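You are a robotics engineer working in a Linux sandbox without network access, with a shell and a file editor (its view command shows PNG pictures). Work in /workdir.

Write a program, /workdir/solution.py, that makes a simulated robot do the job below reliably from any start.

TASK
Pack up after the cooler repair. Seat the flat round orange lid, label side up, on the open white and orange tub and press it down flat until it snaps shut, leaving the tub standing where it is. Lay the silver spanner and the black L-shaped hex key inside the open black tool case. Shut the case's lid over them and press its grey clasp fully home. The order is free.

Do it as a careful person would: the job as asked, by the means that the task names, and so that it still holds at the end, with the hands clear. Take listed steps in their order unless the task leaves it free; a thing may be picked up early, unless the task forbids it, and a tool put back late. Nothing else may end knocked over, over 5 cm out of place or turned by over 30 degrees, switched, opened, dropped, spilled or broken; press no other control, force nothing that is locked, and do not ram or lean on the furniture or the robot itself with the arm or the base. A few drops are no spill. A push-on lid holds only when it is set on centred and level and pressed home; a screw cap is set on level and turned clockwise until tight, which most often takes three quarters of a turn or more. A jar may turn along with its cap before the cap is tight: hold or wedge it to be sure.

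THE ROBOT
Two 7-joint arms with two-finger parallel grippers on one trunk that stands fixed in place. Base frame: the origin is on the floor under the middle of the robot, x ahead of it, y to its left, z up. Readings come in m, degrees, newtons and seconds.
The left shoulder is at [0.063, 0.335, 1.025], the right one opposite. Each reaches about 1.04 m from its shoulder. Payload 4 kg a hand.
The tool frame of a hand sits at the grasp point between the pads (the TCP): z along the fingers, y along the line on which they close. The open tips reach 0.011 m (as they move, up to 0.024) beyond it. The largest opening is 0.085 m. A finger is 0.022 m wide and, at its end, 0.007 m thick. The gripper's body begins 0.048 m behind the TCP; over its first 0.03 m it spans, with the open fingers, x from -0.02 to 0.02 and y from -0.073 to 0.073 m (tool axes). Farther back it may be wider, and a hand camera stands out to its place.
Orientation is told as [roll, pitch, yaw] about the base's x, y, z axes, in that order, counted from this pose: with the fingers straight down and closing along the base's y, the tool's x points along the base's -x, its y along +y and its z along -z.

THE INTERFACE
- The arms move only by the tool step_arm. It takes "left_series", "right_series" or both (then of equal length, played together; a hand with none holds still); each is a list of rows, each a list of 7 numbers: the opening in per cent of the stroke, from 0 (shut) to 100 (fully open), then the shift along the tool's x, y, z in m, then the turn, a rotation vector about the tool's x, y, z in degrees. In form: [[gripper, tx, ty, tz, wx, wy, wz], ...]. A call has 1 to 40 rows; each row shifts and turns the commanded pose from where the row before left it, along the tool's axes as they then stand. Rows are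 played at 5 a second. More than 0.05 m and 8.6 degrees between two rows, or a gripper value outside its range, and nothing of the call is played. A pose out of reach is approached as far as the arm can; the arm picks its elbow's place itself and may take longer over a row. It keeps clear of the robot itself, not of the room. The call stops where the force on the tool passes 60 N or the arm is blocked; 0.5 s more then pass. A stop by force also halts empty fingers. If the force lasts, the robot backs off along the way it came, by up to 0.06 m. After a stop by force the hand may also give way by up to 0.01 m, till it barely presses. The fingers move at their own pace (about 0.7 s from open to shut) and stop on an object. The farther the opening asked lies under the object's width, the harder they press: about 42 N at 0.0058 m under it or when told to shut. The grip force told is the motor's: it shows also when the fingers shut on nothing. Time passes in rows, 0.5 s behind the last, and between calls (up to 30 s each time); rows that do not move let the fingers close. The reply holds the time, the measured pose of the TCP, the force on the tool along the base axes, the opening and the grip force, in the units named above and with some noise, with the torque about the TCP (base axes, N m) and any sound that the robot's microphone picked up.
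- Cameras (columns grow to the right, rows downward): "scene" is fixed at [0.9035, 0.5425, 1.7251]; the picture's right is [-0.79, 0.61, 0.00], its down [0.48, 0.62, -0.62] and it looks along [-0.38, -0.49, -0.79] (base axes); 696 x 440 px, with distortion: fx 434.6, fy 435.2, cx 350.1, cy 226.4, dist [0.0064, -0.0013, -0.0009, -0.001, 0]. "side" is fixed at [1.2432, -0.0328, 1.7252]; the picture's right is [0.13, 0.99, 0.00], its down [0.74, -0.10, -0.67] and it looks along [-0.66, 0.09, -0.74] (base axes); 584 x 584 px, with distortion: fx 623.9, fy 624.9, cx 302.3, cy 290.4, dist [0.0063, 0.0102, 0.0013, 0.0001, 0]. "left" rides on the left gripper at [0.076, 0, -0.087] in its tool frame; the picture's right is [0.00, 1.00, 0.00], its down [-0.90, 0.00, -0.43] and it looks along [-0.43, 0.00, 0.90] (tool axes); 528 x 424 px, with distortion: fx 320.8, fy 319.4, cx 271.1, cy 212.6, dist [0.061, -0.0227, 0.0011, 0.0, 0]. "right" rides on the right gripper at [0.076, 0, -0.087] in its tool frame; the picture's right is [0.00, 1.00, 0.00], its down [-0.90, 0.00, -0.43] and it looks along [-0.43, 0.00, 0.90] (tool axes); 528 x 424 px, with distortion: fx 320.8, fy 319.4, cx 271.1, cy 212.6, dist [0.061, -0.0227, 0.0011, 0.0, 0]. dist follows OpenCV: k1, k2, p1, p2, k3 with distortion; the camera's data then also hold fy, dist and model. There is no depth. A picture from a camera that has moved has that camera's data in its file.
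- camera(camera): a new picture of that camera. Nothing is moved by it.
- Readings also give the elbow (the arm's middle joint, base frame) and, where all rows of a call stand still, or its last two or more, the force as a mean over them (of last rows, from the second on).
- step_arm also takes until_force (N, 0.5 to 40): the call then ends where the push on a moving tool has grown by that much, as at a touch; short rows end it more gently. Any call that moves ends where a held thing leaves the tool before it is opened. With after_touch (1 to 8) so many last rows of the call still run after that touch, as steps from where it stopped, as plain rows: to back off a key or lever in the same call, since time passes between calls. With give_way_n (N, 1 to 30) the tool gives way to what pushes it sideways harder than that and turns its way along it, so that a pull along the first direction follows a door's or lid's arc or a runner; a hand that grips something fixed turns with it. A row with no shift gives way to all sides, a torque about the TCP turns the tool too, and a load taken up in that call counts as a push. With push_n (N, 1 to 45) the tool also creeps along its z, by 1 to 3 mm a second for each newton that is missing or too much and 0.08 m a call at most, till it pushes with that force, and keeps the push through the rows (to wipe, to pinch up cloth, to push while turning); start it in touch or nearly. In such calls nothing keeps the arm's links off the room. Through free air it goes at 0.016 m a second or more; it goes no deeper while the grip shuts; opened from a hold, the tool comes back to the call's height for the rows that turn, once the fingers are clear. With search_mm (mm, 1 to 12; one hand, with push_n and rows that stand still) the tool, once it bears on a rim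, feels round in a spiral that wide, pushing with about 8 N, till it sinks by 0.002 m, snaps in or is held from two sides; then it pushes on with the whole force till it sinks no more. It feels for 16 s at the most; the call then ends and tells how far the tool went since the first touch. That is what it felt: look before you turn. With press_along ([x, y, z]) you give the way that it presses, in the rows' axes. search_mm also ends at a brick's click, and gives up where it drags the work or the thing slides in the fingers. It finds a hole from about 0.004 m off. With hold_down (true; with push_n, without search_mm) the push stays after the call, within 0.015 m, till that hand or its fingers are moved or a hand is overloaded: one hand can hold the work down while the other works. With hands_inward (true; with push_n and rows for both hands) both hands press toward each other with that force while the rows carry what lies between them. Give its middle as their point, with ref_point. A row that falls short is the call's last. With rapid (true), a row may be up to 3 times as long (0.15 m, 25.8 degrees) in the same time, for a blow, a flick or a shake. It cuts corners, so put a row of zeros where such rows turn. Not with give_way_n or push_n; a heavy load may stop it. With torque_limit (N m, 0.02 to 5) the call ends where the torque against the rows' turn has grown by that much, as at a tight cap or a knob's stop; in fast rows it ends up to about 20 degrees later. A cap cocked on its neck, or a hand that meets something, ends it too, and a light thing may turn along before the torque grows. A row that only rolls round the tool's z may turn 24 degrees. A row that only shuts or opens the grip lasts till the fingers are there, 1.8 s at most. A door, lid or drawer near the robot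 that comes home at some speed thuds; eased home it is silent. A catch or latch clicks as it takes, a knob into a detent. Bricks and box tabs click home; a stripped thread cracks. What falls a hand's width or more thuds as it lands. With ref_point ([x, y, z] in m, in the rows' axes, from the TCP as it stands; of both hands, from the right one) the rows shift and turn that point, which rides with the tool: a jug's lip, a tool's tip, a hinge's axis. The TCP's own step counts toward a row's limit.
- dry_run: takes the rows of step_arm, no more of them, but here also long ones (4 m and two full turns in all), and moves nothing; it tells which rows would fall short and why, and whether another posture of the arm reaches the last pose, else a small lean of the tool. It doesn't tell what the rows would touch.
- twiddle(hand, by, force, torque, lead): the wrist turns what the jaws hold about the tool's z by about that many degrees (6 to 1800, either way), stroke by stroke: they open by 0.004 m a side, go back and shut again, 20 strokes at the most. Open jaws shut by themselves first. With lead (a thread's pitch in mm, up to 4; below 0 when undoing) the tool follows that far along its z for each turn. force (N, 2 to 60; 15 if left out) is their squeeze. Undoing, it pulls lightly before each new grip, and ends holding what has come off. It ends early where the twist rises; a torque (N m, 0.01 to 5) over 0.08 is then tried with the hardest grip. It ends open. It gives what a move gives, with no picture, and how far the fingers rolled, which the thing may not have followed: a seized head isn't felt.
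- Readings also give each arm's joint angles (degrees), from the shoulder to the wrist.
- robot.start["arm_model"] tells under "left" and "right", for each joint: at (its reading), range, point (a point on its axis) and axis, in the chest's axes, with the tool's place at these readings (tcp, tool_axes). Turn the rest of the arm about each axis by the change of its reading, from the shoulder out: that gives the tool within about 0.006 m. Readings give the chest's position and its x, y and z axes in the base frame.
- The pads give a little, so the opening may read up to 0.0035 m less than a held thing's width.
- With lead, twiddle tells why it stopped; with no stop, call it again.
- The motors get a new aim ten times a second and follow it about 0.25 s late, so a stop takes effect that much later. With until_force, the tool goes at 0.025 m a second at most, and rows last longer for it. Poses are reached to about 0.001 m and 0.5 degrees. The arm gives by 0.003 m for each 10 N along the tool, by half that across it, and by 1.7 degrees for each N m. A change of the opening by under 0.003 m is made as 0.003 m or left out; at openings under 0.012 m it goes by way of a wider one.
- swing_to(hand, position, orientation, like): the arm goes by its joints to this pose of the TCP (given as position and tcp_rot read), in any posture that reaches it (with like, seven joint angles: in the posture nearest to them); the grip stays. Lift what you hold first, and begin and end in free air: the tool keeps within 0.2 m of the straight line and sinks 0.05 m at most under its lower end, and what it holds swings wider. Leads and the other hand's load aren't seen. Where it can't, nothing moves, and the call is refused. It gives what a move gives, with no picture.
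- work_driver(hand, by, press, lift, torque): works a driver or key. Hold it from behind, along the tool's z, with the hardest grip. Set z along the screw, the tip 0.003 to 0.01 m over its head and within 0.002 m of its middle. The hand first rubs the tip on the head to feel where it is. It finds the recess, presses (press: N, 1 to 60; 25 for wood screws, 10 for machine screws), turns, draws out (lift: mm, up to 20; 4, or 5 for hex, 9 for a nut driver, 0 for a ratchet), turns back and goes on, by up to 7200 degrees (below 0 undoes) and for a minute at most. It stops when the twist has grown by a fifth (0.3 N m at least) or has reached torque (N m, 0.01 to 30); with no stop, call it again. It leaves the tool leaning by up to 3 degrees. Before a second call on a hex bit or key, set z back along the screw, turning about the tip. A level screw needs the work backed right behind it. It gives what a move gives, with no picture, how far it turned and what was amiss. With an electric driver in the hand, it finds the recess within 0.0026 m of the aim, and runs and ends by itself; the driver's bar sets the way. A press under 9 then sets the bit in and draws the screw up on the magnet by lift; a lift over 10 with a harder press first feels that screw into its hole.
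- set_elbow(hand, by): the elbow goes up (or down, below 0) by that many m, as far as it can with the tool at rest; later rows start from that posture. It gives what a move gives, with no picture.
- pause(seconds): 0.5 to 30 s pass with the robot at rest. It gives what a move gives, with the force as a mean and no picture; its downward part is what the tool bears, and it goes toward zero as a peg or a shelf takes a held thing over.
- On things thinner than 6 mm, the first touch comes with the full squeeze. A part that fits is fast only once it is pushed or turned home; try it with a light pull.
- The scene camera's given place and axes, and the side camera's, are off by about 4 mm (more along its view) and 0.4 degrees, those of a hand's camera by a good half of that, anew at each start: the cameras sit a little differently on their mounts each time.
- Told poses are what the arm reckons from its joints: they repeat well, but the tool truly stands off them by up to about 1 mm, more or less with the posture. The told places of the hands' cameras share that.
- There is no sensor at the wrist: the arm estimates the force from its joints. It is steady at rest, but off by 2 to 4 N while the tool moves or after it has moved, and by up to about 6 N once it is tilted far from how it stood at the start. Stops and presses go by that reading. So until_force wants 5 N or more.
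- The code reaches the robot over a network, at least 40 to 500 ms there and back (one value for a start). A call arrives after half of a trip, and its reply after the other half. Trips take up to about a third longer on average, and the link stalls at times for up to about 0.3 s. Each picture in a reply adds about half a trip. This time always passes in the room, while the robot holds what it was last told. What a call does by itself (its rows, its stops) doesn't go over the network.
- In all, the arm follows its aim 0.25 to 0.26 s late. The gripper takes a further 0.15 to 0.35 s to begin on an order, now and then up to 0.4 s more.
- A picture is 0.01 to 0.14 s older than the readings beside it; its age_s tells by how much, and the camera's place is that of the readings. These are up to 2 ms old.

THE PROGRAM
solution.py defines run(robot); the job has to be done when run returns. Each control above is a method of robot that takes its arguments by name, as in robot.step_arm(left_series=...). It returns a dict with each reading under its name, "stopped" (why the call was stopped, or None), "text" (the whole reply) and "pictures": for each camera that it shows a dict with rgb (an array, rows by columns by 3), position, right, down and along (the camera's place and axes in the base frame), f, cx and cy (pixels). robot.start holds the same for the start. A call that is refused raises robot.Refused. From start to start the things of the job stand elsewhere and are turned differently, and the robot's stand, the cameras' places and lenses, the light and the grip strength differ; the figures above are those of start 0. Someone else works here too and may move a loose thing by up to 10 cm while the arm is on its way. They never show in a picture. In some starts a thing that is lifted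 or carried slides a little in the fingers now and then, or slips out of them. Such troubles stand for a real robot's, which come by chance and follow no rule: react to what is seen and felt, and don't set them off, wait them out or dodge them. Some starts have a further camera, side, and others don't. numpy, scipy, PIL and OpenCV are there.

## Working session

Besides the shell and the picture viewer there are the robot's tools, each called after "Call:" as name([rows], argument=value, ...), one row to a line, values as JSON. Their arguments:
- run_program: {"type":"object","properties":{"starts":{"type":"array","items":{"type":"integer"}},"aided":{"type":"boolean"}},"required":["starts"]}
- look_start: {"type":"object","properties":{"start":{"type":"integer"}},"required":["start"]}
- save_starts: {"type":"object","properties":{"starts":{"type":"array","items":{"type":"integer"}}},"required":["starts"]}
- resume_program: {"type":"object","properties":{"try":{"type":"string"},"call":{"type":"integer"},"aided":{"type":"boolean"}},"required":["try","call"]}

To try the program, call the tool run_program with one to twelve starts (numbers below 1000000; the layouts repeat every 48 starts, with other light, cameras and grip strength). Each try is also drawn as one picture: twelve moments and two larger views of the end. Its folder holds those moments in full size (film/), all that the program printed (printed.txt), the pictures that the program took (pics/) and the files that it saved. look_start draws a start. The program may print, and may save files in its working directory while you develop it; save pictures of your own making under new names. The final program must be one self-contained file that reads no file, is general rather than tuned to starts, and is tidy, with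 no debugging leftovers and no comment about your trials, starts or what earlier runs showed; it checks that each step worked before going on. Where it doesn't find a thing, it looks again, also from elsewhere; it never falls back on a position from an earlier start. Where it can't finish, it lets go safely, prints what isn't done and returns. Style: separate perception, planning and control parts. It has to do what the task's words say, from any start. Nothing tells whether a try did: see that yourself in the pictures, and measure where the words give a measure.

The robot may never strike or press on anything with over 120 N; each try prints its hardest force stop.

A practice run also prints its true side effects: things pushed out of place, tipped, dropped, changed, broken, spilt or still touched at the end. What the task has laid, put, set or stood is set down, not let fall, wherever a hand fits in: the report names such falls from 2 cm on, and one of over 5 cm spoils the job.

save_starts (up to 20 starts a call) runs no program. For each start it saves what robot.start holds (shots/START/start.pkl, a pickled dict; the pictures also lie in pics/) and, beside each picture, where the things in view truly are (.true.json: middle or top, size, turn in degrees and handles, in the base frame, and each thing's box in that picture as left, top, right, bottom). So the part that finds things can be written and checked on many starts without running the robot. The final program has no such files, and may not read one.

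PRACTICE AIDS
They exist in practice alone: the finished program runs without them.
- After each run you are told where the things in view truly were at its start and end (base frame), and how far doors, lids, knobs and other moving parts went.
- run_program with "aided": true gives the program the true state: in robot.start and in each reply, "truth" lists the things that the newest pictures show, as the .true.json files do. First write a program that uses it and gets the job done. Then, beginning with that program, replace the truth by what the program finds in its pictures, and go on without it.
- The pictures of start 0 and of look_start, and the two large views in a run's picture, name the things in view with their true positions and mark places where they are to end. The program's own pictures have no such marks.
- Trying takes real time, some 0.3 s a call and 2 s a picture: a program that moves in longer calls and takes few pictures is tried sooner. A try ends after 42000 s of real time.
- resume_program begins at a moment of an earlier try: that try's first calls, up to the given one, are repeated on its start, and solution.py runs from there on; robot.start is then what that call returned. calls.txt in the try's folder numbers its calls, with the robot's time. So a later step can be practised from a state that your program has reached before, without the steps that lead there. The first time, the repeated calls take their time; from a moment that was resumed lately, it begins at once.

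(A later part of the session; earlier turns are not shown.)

```bash
cd /workdir && sed -n 1,470p src/p4_control.py
```

```text
# ================================================================ control

class Setback(Exception):
    """A step did not go as planned. It may be tried again after a new look."""


class Unseen(Setback):
    """A thing that is needed is not in the pictures."""


class Knock(Unseen):
    """An arm has met something in what was taken for free air."""


def planned(plan, purpose):
    if plan is None:
        raise Setback(f"no way to {purpose}")
    return plan


def seen(thing, name):
    if thing is None:
        raise Unseen(f"the {name} is not seen")
    return thing


class Body:
    """The robot's arms, grippers and cameras, with the last readings and each hand's aim."""
    FAST, BRISK, SLOW, CREEPING = 0.035, 0.018, 0.008, 0.003    # metres a row

    def __init__(self, robot):
        self.robot, self.readings, self.sounds = robot, robot.start, []
        self.arms = {hand: Arm(robot.start, hand) for hand in HANDS}
        self.aims = {hand: self.pose(hand) for hand in HANDS}
        self.openings = dict.fromkeys(HANDS, STROKE)
        self.fixed_cameras = [name for name in robot.start["pictures"] if name not in HANDS]
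        self.mounts = defaultdict(lambda: Mount(np.zeros(3), 0.55))     # as told, until a picture shows better
        for camera, picture in robot.start["pictures"].items():
            self.learn_mount(camera, picture)

    def pose(self, hand):
        turned = Rotation.from_euler("xyz", self.readings[hand + "_tcp_rot"], degrees=True)
        return Pose(np.array(self.readings[hand + "_position"]), turned.as_matrix() @ FINGERS_DOWN)

    def posture(self, hand):
        return np.radians(self.readings[hand + "_joint angles"])

    def width(self, hand):
        return self.readings[hand + "_grip_width"]

    def force(self, hand):
        return np.array(self.readings[hand + "_wrist_force"])

    def is_at(self, hand, goal, slack=0.004):
        pose = self.pose(hand)
        return np.linalg.norm(goal.p - pose.p) < slack and np.linalg.norm(turn_between(pose.R, goal.R)) < 500 * slack

    def learn_mount(self, camera, picture):
        if camera in HANDS and self.width(camera) > STROKE - 0.001 and self.mounts[camera].quality < 0.75:
            self.mounts[camera] = max(self.mounts[camera], find_mount(picture), key=lambda mount: mount.quality)

    def picture(self, camera):
        picture = self.call("camera", camera=camera)["pictures"][camera]
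        self.learn_mount(camera, picture)
        return picture

    def balls(self):
        """Balls that fill both hands and arms as they stand."""
        hands = [carried(hand_balls(self.width(hand)), [self.pose(hand)])[0] for hand in HANDS]
        return np.vstack(hands + [self.arms[hand].link_balls(self.posture(hand)) for hand in HANDS])

    def call(self, control, **arguments):
        try:
            return getattr(self.robot, control)(**arguments)
        except self.robot.Refused as refusal:
            raise Setback(f"{control} was refused: {refusal}") from None

    def note(self, reply):
        self.readings = reply
        self.sounds += re.findall(r"heard: (\w+)", reply["text"])

    def series(self, hand, way):
        """Rows that lead through these poses with the hand's present opening."""
        grip = 100 * self.openings[hand] / STROKE
        return [[float(x) for x in (grip, *(b.p - a.p) @ a.R, *turn_between(a.R, b.R))] for a, b in zip(way, way[1:])]

    def play(self, hand, way, **how):
        """Plays the way's rows, and tells whether they ran to their end."""
        rows = self.series(hand, way)
        for first in range(0, len(rows), 40):
            self.note(self.call("step_arm", **{hand + "_series": rows[first:first + 40]}, **how))
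            if self.readings["stopped"]:
                self.aims[hand] = self.pose(hand)
                return False
        self.aims[hand] = way[-1]
        return True

    def can_follow(self, hand, poses):
        """Asks the robot whether the arm reaches all along this way from where it stands."""
        rows = self.series(hand, traced([self.aims[hand], *poses], 0.15, 30))
        return "fall short" not in self.call("dry_run", **{hand + "_series": rows[:40]})["text"]

    def follow(self, hand, poses, pace, **how):
        """Goes through the poses, and tells whether nothing stopped the hand."""
        return self.play(hand, traced([self.aims[hand], *poses], pace, min(8.0, 300 * pace)), **how)

    def stoppage(self, hand):
        """The setback that it means when a move through free air has been stopped."""
        reason = self.readings["stopped"]
        return (Setback if "held thing" in reason else Knock)(f"the {hand} arm was stopped: {reason}")

    def move(self, hand, poses, pace=FAST):
        """A move through free air, which has to arrive."""
        for slack in (0.002, 0.005):
            if not self.follow(hand, poses, pace):
                raise self.stoppage(hand)
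            if self.is_at(hand, poses[-1], slack):
                return
            self.aims[hand], poses, pace = self.pose(hand), poses[-1:], self.SLOW
        raise Setback(f"the {hand} hand fell short")

    def feel(self, hand, goal, force=6):
        """Goes gently toward the goal, and tells whether it touched something on the way."""
        return not self.follow(hand, [goal], self.CREEPING, until_force=force)

    def press(self, hand, direction, force, rows=6, **how):
        """Presses on the spot, and tells whether the arm could keep the force up."""
        along = (direction @ self.pose(hand).R).tolist()
        kept = self.play(hand, [self.aims[hand]] * (rows + 1), push_n=force, press_along=along, **how)
        self.aims[hand] = self.pose(hand)
        return kept

    def press_briefly(self, hand, direction, force):
        """From a touch, aims so deep that the arm's give makes this force, and comes back."""
        touch = self.pose(hand)
        deep = shifted(touch, force * self.arms[hand].give(touch.p) * direction)
        self.follow(hand, [deep, deep, touch], self.BRISK)

    def ease_off(self, hand, shift):
        """Leaves a thing that the hand has pressed on, without sliding along it."""
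        self.follow(hand, [shifted(self.aims[hand], shift)], self.SLOW)
        self.aims[hand] = self.pose(hand)

    def grip(self, hand, opening):
        if opening != self.openings[hand]:
            self.openings[hand] = opening
            self.play(hand, [self.aims[hand]] * 3)

    def swing(self, hand, goal, like, halvings=2):
        """Goes by the joints to the pose, in the posture nearest to like; in parts, if the whole is refused."""
        orientation = Rotation.from_matrix(goal.R @ FINGERS_DOWN).as_euler("xyz", degrees=True)
        try:
            self.note(self.call("swing_to", hand=hand, position=goal.p.tolist(), orientation=orientation.tolist(),
                                like=np.degrees(like).tolist()))
        except Setback:
            if not halvings:
                raise
            middle = (self.posture(hand) + like) / 2
            self.swing(hand, self.arms[hand].forward(middle)[0], middle, halvings - 1)
            self.swing(hand, goal, like, halvings - 1)
        if self.readings["stopped"]:
            self.aims[hand] = self.pose(hand)
            raise self.stoppage(hand)
        self.aims[hand] = goal

    def travel(self, plan):
        """Goes to the plan's first pose by the plan's route."""
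        hand, goal = plan.hand, plan.poses[0]
        if plan.load is None:
            self.grip(hand, STROKE)
        if plan.route is None:
            self.move(hand, [goal], self.FAST if plan.load is None else self.BRISK)
        else:
            for q in plan.route[:-1]:
                self.swing(hand, self.arms[hand].forward(q)[0], q)
            self.swing(hand, goal, plan.route[-1])


class Station:
    """The robot at the bench: it looks, keeps the scene up to date, and takes its hands to places."""
    VIEWPOINTS = ([("left", 0.44, 0.0)],
                  [("left", 0.58, 0.15), ("left", 0.3, 0.22), ("left", 0.36, 0.55),
                   ("right", 0.58, -0.15), ("right", 0.34, -0.62)])

    def __init__(self, robot):
        self.body, self.scene = Body(robot), Scene()
        self.at_work = {}   # for each hand, the plan to whose start it went last
        self.failed = []    # plans that ended in a setback; others are preferred
        self.searched = []  # places from which a tool was sought in vain
        self.overviews = []     # the fixed cameras' last pictures of the case

    def view(self, camera):
        picture = self.body.picture(camera)
        return View(picture, self.body.balls(), self.body.mounts[camera].shift, self.scene)

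    def planner(self):
        return Planner(self.body.arms, self.scene, {hand: self.body.posture(hand) for hand in HANDS}, self.failed)

    def go(self, plan):
        """Takes the hand to the plan's start, in a posture from which it can carry the plan out."""
        body, hand = self.body, plan.hand
        self.at_work.pop(hand, None)
        if plan.route is None and not body.can_follow(hand, plan.poses):
            planner = self.planner()
            planner.find_route(plan, planner.other_arm(hand))
        try:
            planned(plan if plan.route or body.can_follow(hand, plan.poses[:1]) else None, f"turn the {hand} arm")
            body.travel(plan)
        except Setback:
            if plan.load is None or body.width(hand) > 0.003:   # a load that slips is not the plan's fault
                self.failed.append(plan)
            raise
        if len(plan.poses) > 1:
            self.at_work[hand] = plan
        return plan

    def go_by(self, options, purpose):
        return self.go(planned(self.planner().best(options), purpose))

    def go_anyhow(self, options, purpose):
        planner, options = self.planner(), list(options)
        return self.go(planned(planner.best(options) or planner.squeezing().best(options), purpose))

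    def park(self, *hands):
        for hand in hands or sorted(HANDS, key=lambda hand: (-self.body.pose(hand).p[2].round(2), hand == "left")):
            options = parking_options(hand)
            if not self.body.is_at(hand, options[0].poses[0], 0.01):
                self.go_anyhow(options, f"draw the {hand} arm back")

    def withdraw(self):
        """After a setback: the hands let go and leave by the way they came."""
        body = self.body
        for hand, plan in list(self.at_work.items()):
            self.failed.append(plan)
            with contextlib.suppress(Setback):
                if not body.is_at(hand, plan.poses[0], 0.02):
                    if body.width(hand) > body.openings[hand] + 0.002:
                        body.grip(hand, min(body.width(hand) + 0.015, STROKE))
                    body.ease_off(hand, -0.035 * body.pose(hand).R[:, 2])
                    body.move(hand, plan.poses[:1], body.BRISK)
        self.at_work.clear()

    @contextlib.contextmanager
    def forgiving(self, is_done):
        """A setback that comes when the step's aim is met only makes the hands withdraw."""
        try:
            yield
        except Setback:
            if not is_done():
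                raise
            self.withdraw()

    def glance(self):
        """Looks over the bench from where the hands are parked."""
        self.park()
        self.take_in([self.view(hand) for hand in HANDS])

    def survey(self, thorough=False):
        """Looks over the bench from more places, and from still more if a thing is missing."""
        body, scene = self.body, self.scene
        self.park()
        views = [self.view(hand) for hand in HANDS]
        for hand, x, y in self.VIEWPOINTS[0] + self.VIEWPOINTS[1] * thorough:
            self.park(other_hand(hand))
            plan = self.planner().best([Option(0, hand, [survey_pose(y, x)], STROKE)])
            if plan:
                views.append(self.view(self.go(plan).hand))
        self.park()
        if thorough:
            views += [self.view(camera) for camera in body.fixed_cameras]
        scene.bench = seen(find_bench(views) or scene.bench, "bench")
        scene.cooler = scene.cooler or find_cooler(views, scene.bench)
        self.take_in(views)
        scene.clutter = find_clutter(views, scene.bench, scene.standing())
        if not (thorough or scene.is_complete()):
            self.survey(thorough=True)

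    def take_in(self, views):
        scene = self.scene
        others = scene.standing(but=("case", "clasp", "tub", "lid"))
        case = find_case(views, scene.bench, others, scene.case) or find_case(views, scene.bench, others)
        if case:
            scene.move_case(case)
        scene.case_in_sight = case is not None
        scene.lid = find_lid(views, scene)
        if not scene.lid_is_on_tub():
            scene.tub = find_tub(views, scene)
        elif scene.tub is None or level_gap(scene.tub, scene.lid) > 0.03:
            scene.tub = on_bench(*scene.lid[:2], TUB_HEIGHT)
        scene.lid_upturned = scene.lid is None
        if scene.lid_upturned:
            scene.lid = find_upturned_lid(views, scene)
        known = scene.standing()
        scene.clutter = [odd for odd in scene.clutter if all(thing.distance(odd.centre) > 0.02 for thing in known)]
        tools = [find_tool(views, kind, scene) for kind in TOOLS if kind not in scene.stowed]
        scene.tools = {tool.kind: tool for tool in tools if tool}
        scene.last_known.update({kind: tool.origin for kind, tool in scene.tools.items()})

    def case(self):
        return seen(self.scene.case if self.scene.case_in_sight else None, "case")

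    def check_case(self, hand):
        """Measures the case anew with this hand's camera, and tells how far off it was."""
        scene, before = self.scene, self.scene.case
        case = find_case([self.view(hand)], scene.bench, scene.standing(but=("case", "clasp")), before, True)
        if case is None:
            raise Setback("the case is not seen from close by")
        scene.move_case(case)
        return case.moved_from(before)

    def confirm_case(self, hand):
        """The last look before the hand goes to the case."""
        if self.check_case(hand) > 0.02:
            raise Setback("the case is not where it was")
        self.scene.case_handled = True

    def case_has_left(self):
        """Whether the fixed cameras show that the case has left its place since they were last asked."""
        before, self.overviews = self.overviews, [self.view(camera) for camera in self.body.fixed_cameras]
        return any(has_left(*pair, self.scene.case) for pair in zip(before, self.overviews))

    def track_case(self, free_hand):
        """Keeps track of the case while the other hand is at work, and tells whether it has moved."""
        if not self.case_has_left():
            return False
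        self.go_by(viewing_options(self.planner(), self.scene.case.origin, [free_hand]), "look at the case")
        try:
            return self.check_case(free_hand) > 0.012
        finally:
            self.park(free_hand)

    def confirm_tool(self, hand, tool, slack):
        """The last look before the hand goes to a tool. If it lies elsewhere, the next try starts from there."""
        found = find_tool_again(self.view(hand), tool, self.scene)
        if found is None or found.moved_from(tool) > slack:
            self.scene.seen_close[tool.kind] = found
            raise Setback(f"the {tool.kind.name} is not where it was")
        found.level = tool.level
        return found

    def look_for(self, kind):
        """The tool, sought from a new side where it was last known to be, and in the case."""
        place = self.scene.last_known.get(kind, self.case().at(0.02, 0, 0))
        plan = self.go_by(viewing_options(self.planner(), place, avoid=self.searched), f"look for the {kind.name}")
        view = self.view(plan.hand)
        self.park(plan.hand)
        tool = find_stray_tool(view, kind, self.scene, place)
        if tool is None:
            self.searched.append(view.eye)
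        return tool


# ---------------------------------------------------------------- the tools

def holds(body, hand, width):
    return max(width - 0.004, 0.003) < body.width(hand) < width + 0.004


def pick_tool(station, tool, plan):
    """Takes the tool up, and gives it as it lay and the pose in which it was gripped."""
    body, hand, kind = station.body, station.go(plan).hand, tool.kind
    found = station.confirm_tool(hand, tool, 0.035 if station.scene.may_lean(tool) else 0.02)
    off_middle = plan.off_middle
    if "case" in plan.touches:      # the fingers keep their distance from the wall
        off_middle += (tool.origin - found.origin) @ found.axes[:, 0]
        station.scene.case_handled = True
    grip = tool_grip_pose(found, off_middle, *plan.slant)
    body.grip(hand, plan.opening)
    body.move(hand, [backed_off(grip, 0.02)], body.BRISK)
    if body.feel(hand, grip, 8) and not body.is_at(hand, grip, 0.002):
        raise Setback(f"the fingers met something over the {kind.name}")
    body.follow(hand, [shifted(grip, -0.004 * UP)], body.CREEPING)     # or the fingers ride up as they shut
    body.grip(hand, 0)
    if holds(body, hand, kind.grip_width):
        body.move(hand, [lifted_tool(found, grip)], body.SLOW)
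    if not holds(body, hand, kind.grip_width):
        raise Setback(f"the {kind.name} is not in the fingers")
    del station.at_work[hand]
    return found, grip


def carry_tool(station, hand, tool, grip, placing):
    """Takes the lifted tool to over its place, and on to a new one if the case is moved meanwhile."""
    body = station.body
    station.track_case(other_hand(hand))
    for _ in range(3):
        planner = station.planner()
        plans = itertools.islice(planner.plans(placing(planner, station.scene, hand, tool, grip)), 8)
        plan = next((plan for plan in plans if body.can_follow(hand, plan.poses[1:])), None)
        body.move(hand, planned(plan, f"lay the {tool.kind.name} down").poses[1:-3])
        if not station.track_case(other_hand(hand)):
            return plan
    raise Setback("the case does not stay put")


def lay_tool(body, plan, kind):
    hand, (*_, down, over, away) = plan.hand, plan.poses
    body.move(hand, [shifted(down, 0.02 * UP)], body.BRISK)
    if not holds(body, hand, kind.grip_width):
        raise Setback(f"the {kind.name} has slipped out")
    if body.feel(hand, down, 8) and not body.is_at(hand, down, 0.012):
        body.move(hand, [over], body.BRISK)
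        raise Setback(f"the {kind.name} met something on its way down")
    body.grip(hand, plan.opening)
    body.move(hand, [over, away], body.BRISK)
    return plan.laid


def transfer_tool(station, tool, plan, placing):
    """Picks the tool up and lays it down by one of placing's options; if that fails, on the bench."""
    body, hand, kind = station.body, plan.hand, tool.kind
    tool, grip = pick_tool(station, tool, plan)
    try:
        return lay_tool(body, carry_tool(station, hand, tool, grip, placing), kind)
    except Setback:
        if holds(body, hand, kind.grip_width):
            lay_tool(body, carry_tool(station, hand, tool, grip, relay_options), kind)
        raise
    finally:
        station.scene.last_known[kind] = on_bench(*body.pose(hand).p[:2])


def rake_tool(station, tool, plan):
    body, hand, (_, above, down, drawn, *away) = station.body, station.go(plan).hand, plan.poses
    station.confirm_tool(hand, tool, 0.012)
    body.grip(hand, plan.opening)
    body.move(hand, [above], body.BRISK)
    body.feel(hand, down)
    body.follow(hand, [drawn], body.SLOW, until_force=12)
    body.move(hand, away, body.BRISK)


def sweep_tool(station, tool, plan):
    body, scene, hand, (_, before, past, *away) = station.body, station.scene, station.go(plan).hand, plan.poses
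    body.grip(hand, 0)
    body.move(hand, [shifted(before, 0.02 * UP)], body.BRISK)
    scene.case_handled, scene.last_known[tool.kind] = True, tool.origin
    if body.feel(hand, before, 8):
        raise Setback(f"the fingers met something beside the {tool.kind.name}")
    body.follow(hand, [past], body.SLOW, until_force=8)
    scene.swept.append(tool)
    body.move(hand, away, body.BRISK)


def free_tool(station, tool, plan):
    """Draws the tool away from what hems it in, with a finger tip."""
    body, hand, (_, down, drawn, *away) = station.body, station.go(plan).hand, plan.poses
    body.grip(hand, 0)
    come_down_on(body, hand, shifted(down, 0.003 * UP), tool.kind.name, 0.012)
    station.scene.case_handled = True
    station.scene.last_known[tool.kind] = tool.origin + drawn.p - down.p
    body.follow(hand, [shifted(body.aims[hand], drawn.p - down.p)], 0.006, push_n=12,
                press_along=(-UP @ down.R).tolist())
    body.aims[hand] = body.pose(hand)
    body.move(hand, away, body.BRISK)


def check_stowed(station, hand, laid):
    """Looks at the tool that has just been laid in the case."""
    body, scene, kind = station.body, station.scene, laid.kind
    body.grip(hand, STROKE)
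    if station.case_has_left():
        raise Setback("the case is not where it was")
    tool = find_tool([station.view(hand)], kind, scene, laid.origin, IN_CASE) or laid
    if scene.case.bears(tool):
        raise Setback(f"the {kind.name} does not lie flat in the case")
    return tool
```

```bash
cd /workdir && sed -n 470,900p src/p4_control.py; cat src/p5_job.py
```

```text
def bring_within_reach(station, tool):
    """Moves a tool that cannot be taken to the case from where it lies."""
    scene, planners = station.scene, (station.planner(), station.planner().brushing())
    for planner in planners:
        relay = plan_tool_transfer(planner, scene, tool, relay_options)
        if relay:
            return transfer_tool(station, tool, relay, relay_options)
    nudges = (sweep_tool, sweeping_options), (rake_tool, raking_options), (free_tool, freeing_options)
    for planner, (nudge, options) in itertools.product(planners, nudges):
        plan = planner.best(options(planner, scene, tool))
        if plan:
            return nudge(station, tool, plan)
    raise Setback(f"no way to reach the {tool.kind.name}")


def turn_case(station, goal):
    """Takes the open case by its end wall and slides it to the goal, so gently that its lid stays up."""
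    body, scene = station.body, station.scene
    plan = station.go_by(case_turning_options(scene.case, goal), "turn the case")
    hand = plan.hand
    station.confirm_case(hand)
    astride, *way = (wall_grip_pose(case, *plan.astride) for case in scene.case.way_to(goal))
    body.grip(hand, plan.opening)
    body.move(hand, [backed_off(astride, 0.03)], body.BRISK)
    if body.feel(hand, astride, 8) and not body.is_at(hand, astride, 0.005):
        raise Setback("the fingers met something at the case's wall")
    body.grip(hand, 0)
    if not holds(body, hand, WALL_WIDTH):
        raise Setback("the case's wall is not in the fingers")
    body.follow(hand, way, 0.005, until_force=20)
    reached, case = body.pose(hand), scene.case
    spin = yaw_of(reached.R[:, 1]) - yaw_of(astride.R[:, 1])
    scene.move_case(case.slid(reached.p + yawed(spin) @ (case.origin - astride.p) - case.origin, spin))
    scene.case_handled = True
    del station.at_work[hand]
    body.grip(hand, plan.opening)
    body.move(hand, [backed_off(reached, 0.12)], body.BRISK)


def turn_case_for_tools(station):
    """Turns the case if that gives the tools a safer way into it, and tells whether it did."""
    scene = station.scene
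    goal = scene.is_complete() and scene.case_turns < 3 and plan_case_turn(station.planner(), scene)
    if goal:
        scene.case_turns += 1
        turn_case(station, goal)
    return bool(goal)


def turn_case_back(station):
    """Turns the case back if the robot has turned it, and tells whether it was seen in its place."""
    scene, case = station.scene, station.case()
    if not scene.case_turns or case.moved_from(scene.case_home) < 0.025:
        return True
    if not case.opening or not scene.room_to_slide(scene.case_home).min():
        raise Setback("the case cannot be turned back")
    turn_case(station, scene.case_home)
    return False


def stow_tool(station, kind):
    """Lays the tool in the case, or else prepares the way for that; tells whether it is in."""
    scene = station.scene
    seen(station.case().opening or None, "case's inside")
    station.case_has_left()
    tool = seen(scene.seen_close.pop(kind, None) or scene.tools.get(kind) or station.look_for(kind), kind.name)
    scene.tools[kind] = tool
    plan = plan_tool_transfer(station.planner(), scene, tool, stowing_options)
    if plan and plan.risk > RISKY and turn_case_for_tools(station):
        return False
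    if plan:
        scene.stowed[kind] = check_stowed(station, plan.hand, transfer_tool(station, tool, plan, stowing_options))
    elif tool.level == IN_CASE and not scene.may_lean(tool):
        scene.stowed[kind] = tool
    else:
        bring_within_reach(station, tool)
    return kind in scene.stowed


# ---------------------------------------------------------------- the case

def shut_case(station):
    """Takes the lid's edge loosely between the fingers and eases it down."""
    body, scene = station.body, station.scene
    plan = station.go_by(lowering_options(scene.case), "reach the case's lid")
    hand, (_, astride, *arc, sliding_off, away) = plan.hand, plan.poses
    station.confirm_case(hand)
    body.move(hand, [backed_off(astride, 0.035)], body.BRISK)
    if body.feel(hand, astride, 8):
        raise Setback("the fingers met the case's lid")
    body.grip(hand, plan.opening)
    body.move(hand, arc, 0.006)
    body.move(hand, [sliding_off], body.CREEPING)
    body.move(hand, [away], body.BRISK)
    scene.case = Case(*scene.case.origin[:2], scene.case.yaw, 0)
    station.glance()
    if station.case().opening > 0:
        station.failed.append(plan)
        raise Setback("the case's lid did not come down")


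def come_down_on(body, hand, pose, name, slack=0.005):
    """The finger tips feel for a top, which they should find in this pose."""
    body.move(hand, [shifted(pose, 0.016 * UP)], body.BRISK)
    body.feel(hand, shifted(pose, -0.01 * UP))
    if abs(body.pose(hand).p[2] - pose.p[2]) > slack:
        raise Setback(f"the {name} is not felt where it should be")


def draw_along(body, hand, shift, depth):
    """The finger tips bear on what they touch, by aiming this deep into it, and slide it."""
    bearing = shifted(body.pose(hand), -depth * UP)
    drawn = shifted(bearing, shift + 0.003 * unit(shift))   # the arm lags under the drag
    body.follow(hand, [bearing, drawn], 0.006)
    return drawn


def drag_case(station, shift):
    body, scene = station.body, station.scene
    plan = station.go_by(case_drag_options(station.planner(), station.case(), shift), "slide the case")
    hand, down = plan.hand, plan.poses[2]
    station.confirm_case(hand)
    body.grip(hand, plan.opening)
    come_down_on(body, hand, down, "shut case", 0.007)
    draw_along(body, hand, shift, 0.012)
    scene.move_case(scene.case.slid(shift))
    scene.case_handled = True
    body.ease_off(hand, 0.04 * UP)
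    body.move(hand, plan.poses[-1:], body.BRISK)


def hold_case(station, pinch):
    """The other hand bears on the shut lid, so that the case stays put when its clasp is pressed."""
    body = station.body
    plan = station.go(planned(plan_holding(station.planner(), pinch, station.scene.case), "hold the case"))
    body.grip(plan.hand, 0)
    come_down_on(body, plan.hand, plan.poses[-1], "shut case")
    station.scene.case_handled = True
    firmest = min(body.arms[plan.hand].firmest_push(plan.poses[-1].p), 45 if station.scene.clasp_is_stiff else 38)
    for force in (firmest, 0.8 * firmest, 0.6 * firmest):
        body.press(plan.hand, -UP, 0.7 * force)
        if body.press(plan.hand, -UP, force, hold_down=True):
            return plan
    raise Setback("the case cannot be held down")


def raise_flap(body, case, pinch):
    """Pinches the flap lightly and swings it up, unless it stands up already."""
    hand = pinch.hand
    above, beside, *arc = clasp_lift(case, pinch.lean, pinch.side)
    body.grip(hand, PINCH_OPENING)
    body.move(hand, [above], body.BRISK)
    if body.feel(hand, beside, 8):
        raise Setback("the fingers met something over the clasp")
    body.grip(hand, Case.FLAP_WIDTH - 0.0025)
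    if body.width(hand) > Case.FLAP_WIDTH + 0.004:
        raise Setback("the fingers hold something wider than the clasp")
    if body.width(hand) > Case.FLAP_WIDTH - 0.002:
        body.follow(hand, arc, 0.002)
    body.grip(hand, PINCH_OPENING)


def press_clasp(body, case, pinch):
    """Presses ever harder on the raised flap, until it clicks or the case slides off."""
    hand, ahead = pinch.hand, case.axes[:, 0]
    before = clasp_push(case, pinch.lean, pinch.side)
    body.move(hand, [shifted(before, 0.006 * ahead)], body.SLOW)
    body.grip(hand, 0)
    body.feel(hand, shifted(before, -0.04 * ahead), 8)
    if pinch.lean < 0:      # the tips' edge bears on the flap: higher up it has more leverage
        body.ease_off(hand, 0.006 * ahead)
        higher = shifted(body.aims[hand], (before.p[2] + 0.007 - body.aims[hand].p[2]) * UP)
        body.move(hand, [higher], body.SLOW)
        body.feel(hand, shifted(higher, -0.015 * ahead), 8)
    downward = np.clip((pinch.lean + 8) / 80, 0, 0.27)    # just enough not to ride up the flap
    for force in (15, 22, 28, 33, 37, 41, 45):
        kept = body.press(hand, unit(-ahead - downward * UP), force, rows=8)
        if not kept or "click" in body.sounds or (before.p - body.pose(hand).p) @ ahead > 0.06:
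            break
    body.ease_off(hand, 0.04 * unit(ahead + 0.25 * UP))
    body.move(hand, pinch.poses[:1], body.BRISK)


def close_clasp(station):
    """Does the next thing toward a clasped case, and tells whether the clasp has clicked home."""
    body, scene = station.body, station.scene
    if station.case().opening > 0:
        shut_case(station)
    shift = planned(plan_case_shift(station.planner(), scene), "reach the clasp")
    if shift.any():
        drag_case(station, shift)
        return False
    pinch = station.go(planned(plan_clasping(station.planner(), scene.case), "reach the clasp"))
    station.confirm_case(pinch.hand)
    hold = hold_case(station, pinch)
    station.confirm_case(pinch.hand)
    body.sounds.clear()
    with station.forgiving(lambda: "click" in body.sounds):
        raise_flap(body, scene.case, pinch)
        press_clasp(body, scene.case, pinch)
        body.ease_off(hold.hand, 0.05 * UP)
        body.move(hold.hand, hold.poses[:1], body.BRISK)
    if "click" not in body.sounds:
        scene.clasp_is_stiff = True
        raise Setback("the clasp did not click")
    return True


def put_case_back(station):
    """Slides the case back if the robot has moved it, and tells whether it was seen in its place."""
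    shift = station.scene.case_home.origin - station.case().origin
    if np.linalg.norm(shift) < 0.02:
        return True
    drag_case(station, shift)
    return False


# ---------------------------------------------------------------- the orange lid

def slide_lid(station):
    """Draws the lid with a finger tip until its rim juts over the bench's edge."""
    body, scene = station.body, station.scene
    goal = planned(plan_lid_slide(station.planner(), scene), "take the lid")
    plan = station.go_by(stroke_options(station.planner(), [scene.lid, goal], ("lid", "bench")), "slide the lid")
    hand, R = plan.hand, plan.poses[0].R
    for _ in range(4):
        view = station.view(hand)
        lid = find_lying_lid(view, scene)
        if lid is None or level_gap(lid, scene.lid) > 0.025:
            raise Setback("the lid is not where it was")
        scene.lid, scene.bench = lid, find_bench_edge(view, scene.bench, goal)
        if abs(scene.bench.depth(lid) - OVER_EDGE) < 0.005 and level_gap(lid, goal) < 0.02:
            return station.park(hand)
        goal = goal - (scene.bench.depth(goal) - OVER_EDGE) * scene.bench.axes[:, 0]
        body.grip(hand, 0)
        come_down_on(body, hand, tip_on(lid - scene.lid_upturned * LID_SKIRT * UP, R), "lid")
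        drawn = draw_along(body, hand, goal - lid, 0.003)
        body.move(hand, [shifted(drawn, 0.02 * UP), backed_off(drawn, 0.12)], body.BRISK)
        body.grip(hand, STROKE)
        scene.lid = goal
    raise Setback("the lid does not follow the finger")


def take_lid(station):
    """Grips the jutting lid by its rim; gives the plan, and the lid's place in the hand's axes."""
    body, scene = station.body, station.scene
    plan = station.go(planned(plan_lid_grip(station.planner(), scene, scene.lid), "take the lid"))
    hand, grip = plan.hand, plan.poses[1]
    body.grip(hand, plan.opening)
    if body.feel(hand, grip, 8) and not body.is_at(hand, grip, 0.003):
        raise Setback("the fingers met something at the lid")
    body.grip(hand, 0)
    if not holds(body, hand, LID_HEIGHT):
        raise Setback("the lid is not in the fingers")
    return plan, label_in_hand(scene.lid, scene.lid_upturned, grip)


def see_held_lid(station, hand, in_hand, view):
    """The lid's place in the hand's axes as this picture shows it, or None."""
    pose = station.body.pose(hand)
    expected = pose.p + pose.R @ in_hand
    lid = find_lid([view], station.scene, [expected[2] - BENCH], expected)
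    if lid is not None and level_gap(lid, expected) < 0.045:
        return (lid - pose.p) @ pose.R
    return None


def bring_lid(station, hand, in_hand):
    """Brings the lid beside the tub, where the other hand's camera sees both; gives them and the picture."""
    body, scene, watcher = station.body, station.scene, other_hand(hand)
    R, eyes = body.aims[hand].R, []
    for _ in range(4):
        plan = station.go_by(lid_place_options(hand, scene.tub, in_hand, R), "bring the lid to the tub")
        station.go(planned(plan_watching(station.planner(), plan, scene.tub, eyes), "watch the lid"))
        view = station.view(watcher)
        held, tub = see_held_lid(station, hand, in_hand, view), find_tub([view], scene)
        if held is None or tub is None:
            eyes.append(view.eye)
        elif level_gap(tub, scene.tub) < 0.02:
            return held, tub, view
        else:
            in_hand, scene.tub = held, tub
        station.park(watcher)
    raise Setback("lid and tub are not seen side by side")


def lower_lid(station, hand, in_hand):
    """Lowers the lid onto the tub's rim, watched all the way; gives the tub and the poses that follow."""
    body = station.body
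    in_hand, tub, first_view = bring_lid(station, hand, in_hand)
    R = body.aims[hand].R
    body.move(hand, lid_place_poses(tub, in_hand, R)[1:2], body.SLOW)
    held = see_held_lid(station, hand, in_hand, station.view(other_hand(hand)))
    in_hand = in_hand if held is None else held
    hover, above, laid, *rest = lid_place_poses(tub, in_hand, R)
    body.move(hand, [above], body.SLOW)
    body.feel(hand, laid, 8)
    hiding = [lid_block(pose.p + R @ in_hand) for pose in (hover, laid)]
    tub_stands = looks_unchanged(first_view, station.view(other_hand(hand)), tub_block(tub), hiding)
    if not (tub_stands and holds(body, hand, LID_HEIGHT)):
        body.move(hand, [above, shifted(hover, 0.02 * UP)], body.SLOW)
        raise Setback("the lid has slipped out" if tub_stands else "the tub is not where it was")
    return tub, rest


def return_lid(station, hand, in_hand, R):
    """Lays the held lid back on the bench; R are axes of the hand in which its label is up."""
    body = station.body
    with contextlib.suppress(Setback):
        station.park(other_hand(hand))
    for _ in range(3):
        with contextlib.suppress(Setback):
            if holds(body, hand, LID_HEIGHT):
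                options = lid_return_options(station.scene.bench, hand, in_hand, R)
                _, above, down, away = station.go_anyhow(options, "put the lid back").poses
                body.move(hand, [above], body.SLOW)
                body.feel(hand, down, 8)
                body.grip(hand, LID_OPENING)
                del station.at_work[hand]
                body.move(hand, [away], body.SLOW)
                station.scene.lid = on_bench(*(down.p + down.R @ in_hand)[:2], LID_HEIGHT)


def lay_lid(station):
    """Carries the lid to the tub, lays it on the rim and pushes it on into its seat."""
    body, scene = station.body, station.scene
    taking, in_hand = take_lid(station)
    hand, scene.lid = taking.hand, None
    try:
        body.move(hand, taking.poses[2:], body.SLOW)
        tub, (clear, before, pushed, away) = lower_lid(station, hand, in_hand)
    except Setback:
        if holds(body, hand, LID_HEIGHT):
            return_lid(station, hand, in_hand, taking.poses[-1].R)
        raise
    body.grip(hand, LID_OPENING)
    body.move(hand, [clear], body.SLOW)
    body.grip(hand, 0)
    body.move(hand, [before], body.SLOW)
    body.follow(hand, [pushed], 0.002, until_force=10)
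    body.move(hand, [before, away], body.SLOW)
    lid = seen(find_lid([station.view(other_hand(hand))], scene, [LID_ON_TUB], tub), "lid")
    if level_gap(lid, tub) > 0.03:
        raise Setback("the lid is not on the tub")
    scene.lid = scene.tub + lid - tub
    station.park(other_hand(hand), hand)


def feel_lid_slope(body, hand, R, middle):
    """Feels round the lid's middle; gives the direction in which it rises, times the height that it gains."""
    heights = []
    for way in LID_PROBES:
        come_down_on(body, hand, tip_on(middle + way, R), "lid", 0.009)
        heights.append(body.pose(hand).p[2])
        body.ease_off(hand, 0.014 * UP)
    return np.mean([2 * height * unit(way) for height, way in zip(heights, LID_PROBES)], axis=0)


def seat_lid(body, hand, R, lid, middle):
    """Draws the loose lid until it drops level into its seat.

    Off the middle, its skirt rests on the rim, and the side to which it has to go stands higher.
    A finger tip on that side rocks it level, so that it slides without catching.
    """
    for _ in range(5):
        slope = feel_lid_slope(body, hand, R, middle)
        if np.linalg.norm(slope) < 0.0008:
            return
        come_down_on(body, hand, tip_on(lid + 0.035 * unit(slope), R), "lid", 0.009)
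        draw_along(body, hand, max(level_gap(lid, middle), 0.005) * unit(slope), 0.003)
        body.ease_off(hand, 0.016 * UP)
        lid = middle
    raise Setback("the lid does not lie level on the tub")


def press_until_snap(body, hand):
    """Presses down ever harder; with short pushes, where the arm is too far out to keep the force up."""
    steady = True
    for force in (15, 22, 28, 33, 39, 45):
        steady = steady and body.press(hand, -UP, force)
        if not steady and "snap" not in body.sounds:
            body.press_briefly(hand, -UP, 1.1 * force)
        if "snap" in body.sounds:
            return


def press_lid(station):
    """A finger tip seats the loose lid, and presses on its middle until it snaps."""
    body, scene = station.body, station.scene
    plan = station.go_by(lid_press_options(station.planner(), scene.lid), "press the lid")
    hand, R = plan.hand, plan.poses[0].R
    lid = find_lid([station.view(hand)], scene, [LID_ON_TUB], scene.lid)
    if lid is None or level_gap(lid, scene.lid) > 0.02:
        raise Setback("the tub is not where it was")
    middle = lid + (scene.tub - scene.lid) * (1, 1, 0)
    body.sounds.clear()
    with station.forgiving(lambda: "snap" in body.sounds):
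        body.grip(hand, 0)
        seat_lid(body, hand, R, lid, middle)
        come_down_on(body, hand, tip_on(middle, R), "lid", 0.008)
        press_until_snap(body, hand)
        body.ease_off(hand, 0.04 * UP)
        body.move(hand, plan.poses[-2:], body.BRISK)
    if "snap" not in body.sounds:
        raise Setback("the lid did not snap")


def seal_tub(station):
    """Puts the lid on the tub, if it is not there, and snaps it shut."""
    seen(station.scene.lid, "lid")
    seen(station.scene.tub, "tub")
    if not station.scene.lid_is_on_tub():
        slide_lid(station)
        lay_lid(station)
    press_lid(station)
    return True


# ================================================================ the job

TRIES, ROUNDS = 9, 2


def carry_out(station, step):
    """Repeats a step, each time after a new look, until it tells that it is done."""
    search, knocks = station.scene.bench is None, 0
    for tried in range(TRIES):
        try:
            if search:
                station.survey(thorough=tried > 0)
            else:
                station.glance()
            search = False
            if step(station):
                return True
            station.failed += station.at_work.values()      # if that has changed nothing, another way is preferred
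        except (Setback, ValueError) as setback:    # a fit may break down on a poor picture
            print(f"setback: {setback}")
            search = search or isinstance(setback, Unseen)
            station.withdraw()
            knocks += isinstance(setback, Knock)
            if knocks > 1:
                break
    return False


Step = namedtuple("Step", "action needs if_undone")

STOW_SPANNER = Step(lambda station: stow_tool(station, SPANNER), (), "the spanner is not in the case")
STOW_HEX_KEY = Step(lambda station: stow_tool(station, HEX_KEY), (), "the hex key is not in the case")
TURN_CASE_BACK = Step(turn_case_back, (STOW_SPANNER, STOW_HEX_KEY), "the case is not turned back")
CLOSE_CASE = Step(close_clasp, (STOW_SPANNER, STOW_HEX_KEY), "the case is not shut and clasped")
SEAL_TUB = Step(seal_tub, (), "the lid is not snapped onto the tub")


def run(robot):
    station = Station(robot)
    undone, case_in_place = [STOW_SPANNER, STOW_HEX_KEY, TURN_CASE_BACK, CLOSE_CASE, SEAL_TUB], True
    for step in undone * ROUNDS:
        if step in undone and not any(needed in undone for needed in step.needs):
            if carry_out(station, step.action):
                undone.remove(step)
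            if step is CLOSE_CASE:
                case_in_place = carry_out(station, put_case_back)
    with contextlib.suppress(Setback):
        station.park()
    faults = [step.if_undone for step in undone] + ["the case is not back in its place"] * (not case_in_place)
    print("not done: " + "; ".join(faults) if faults else "done")
```

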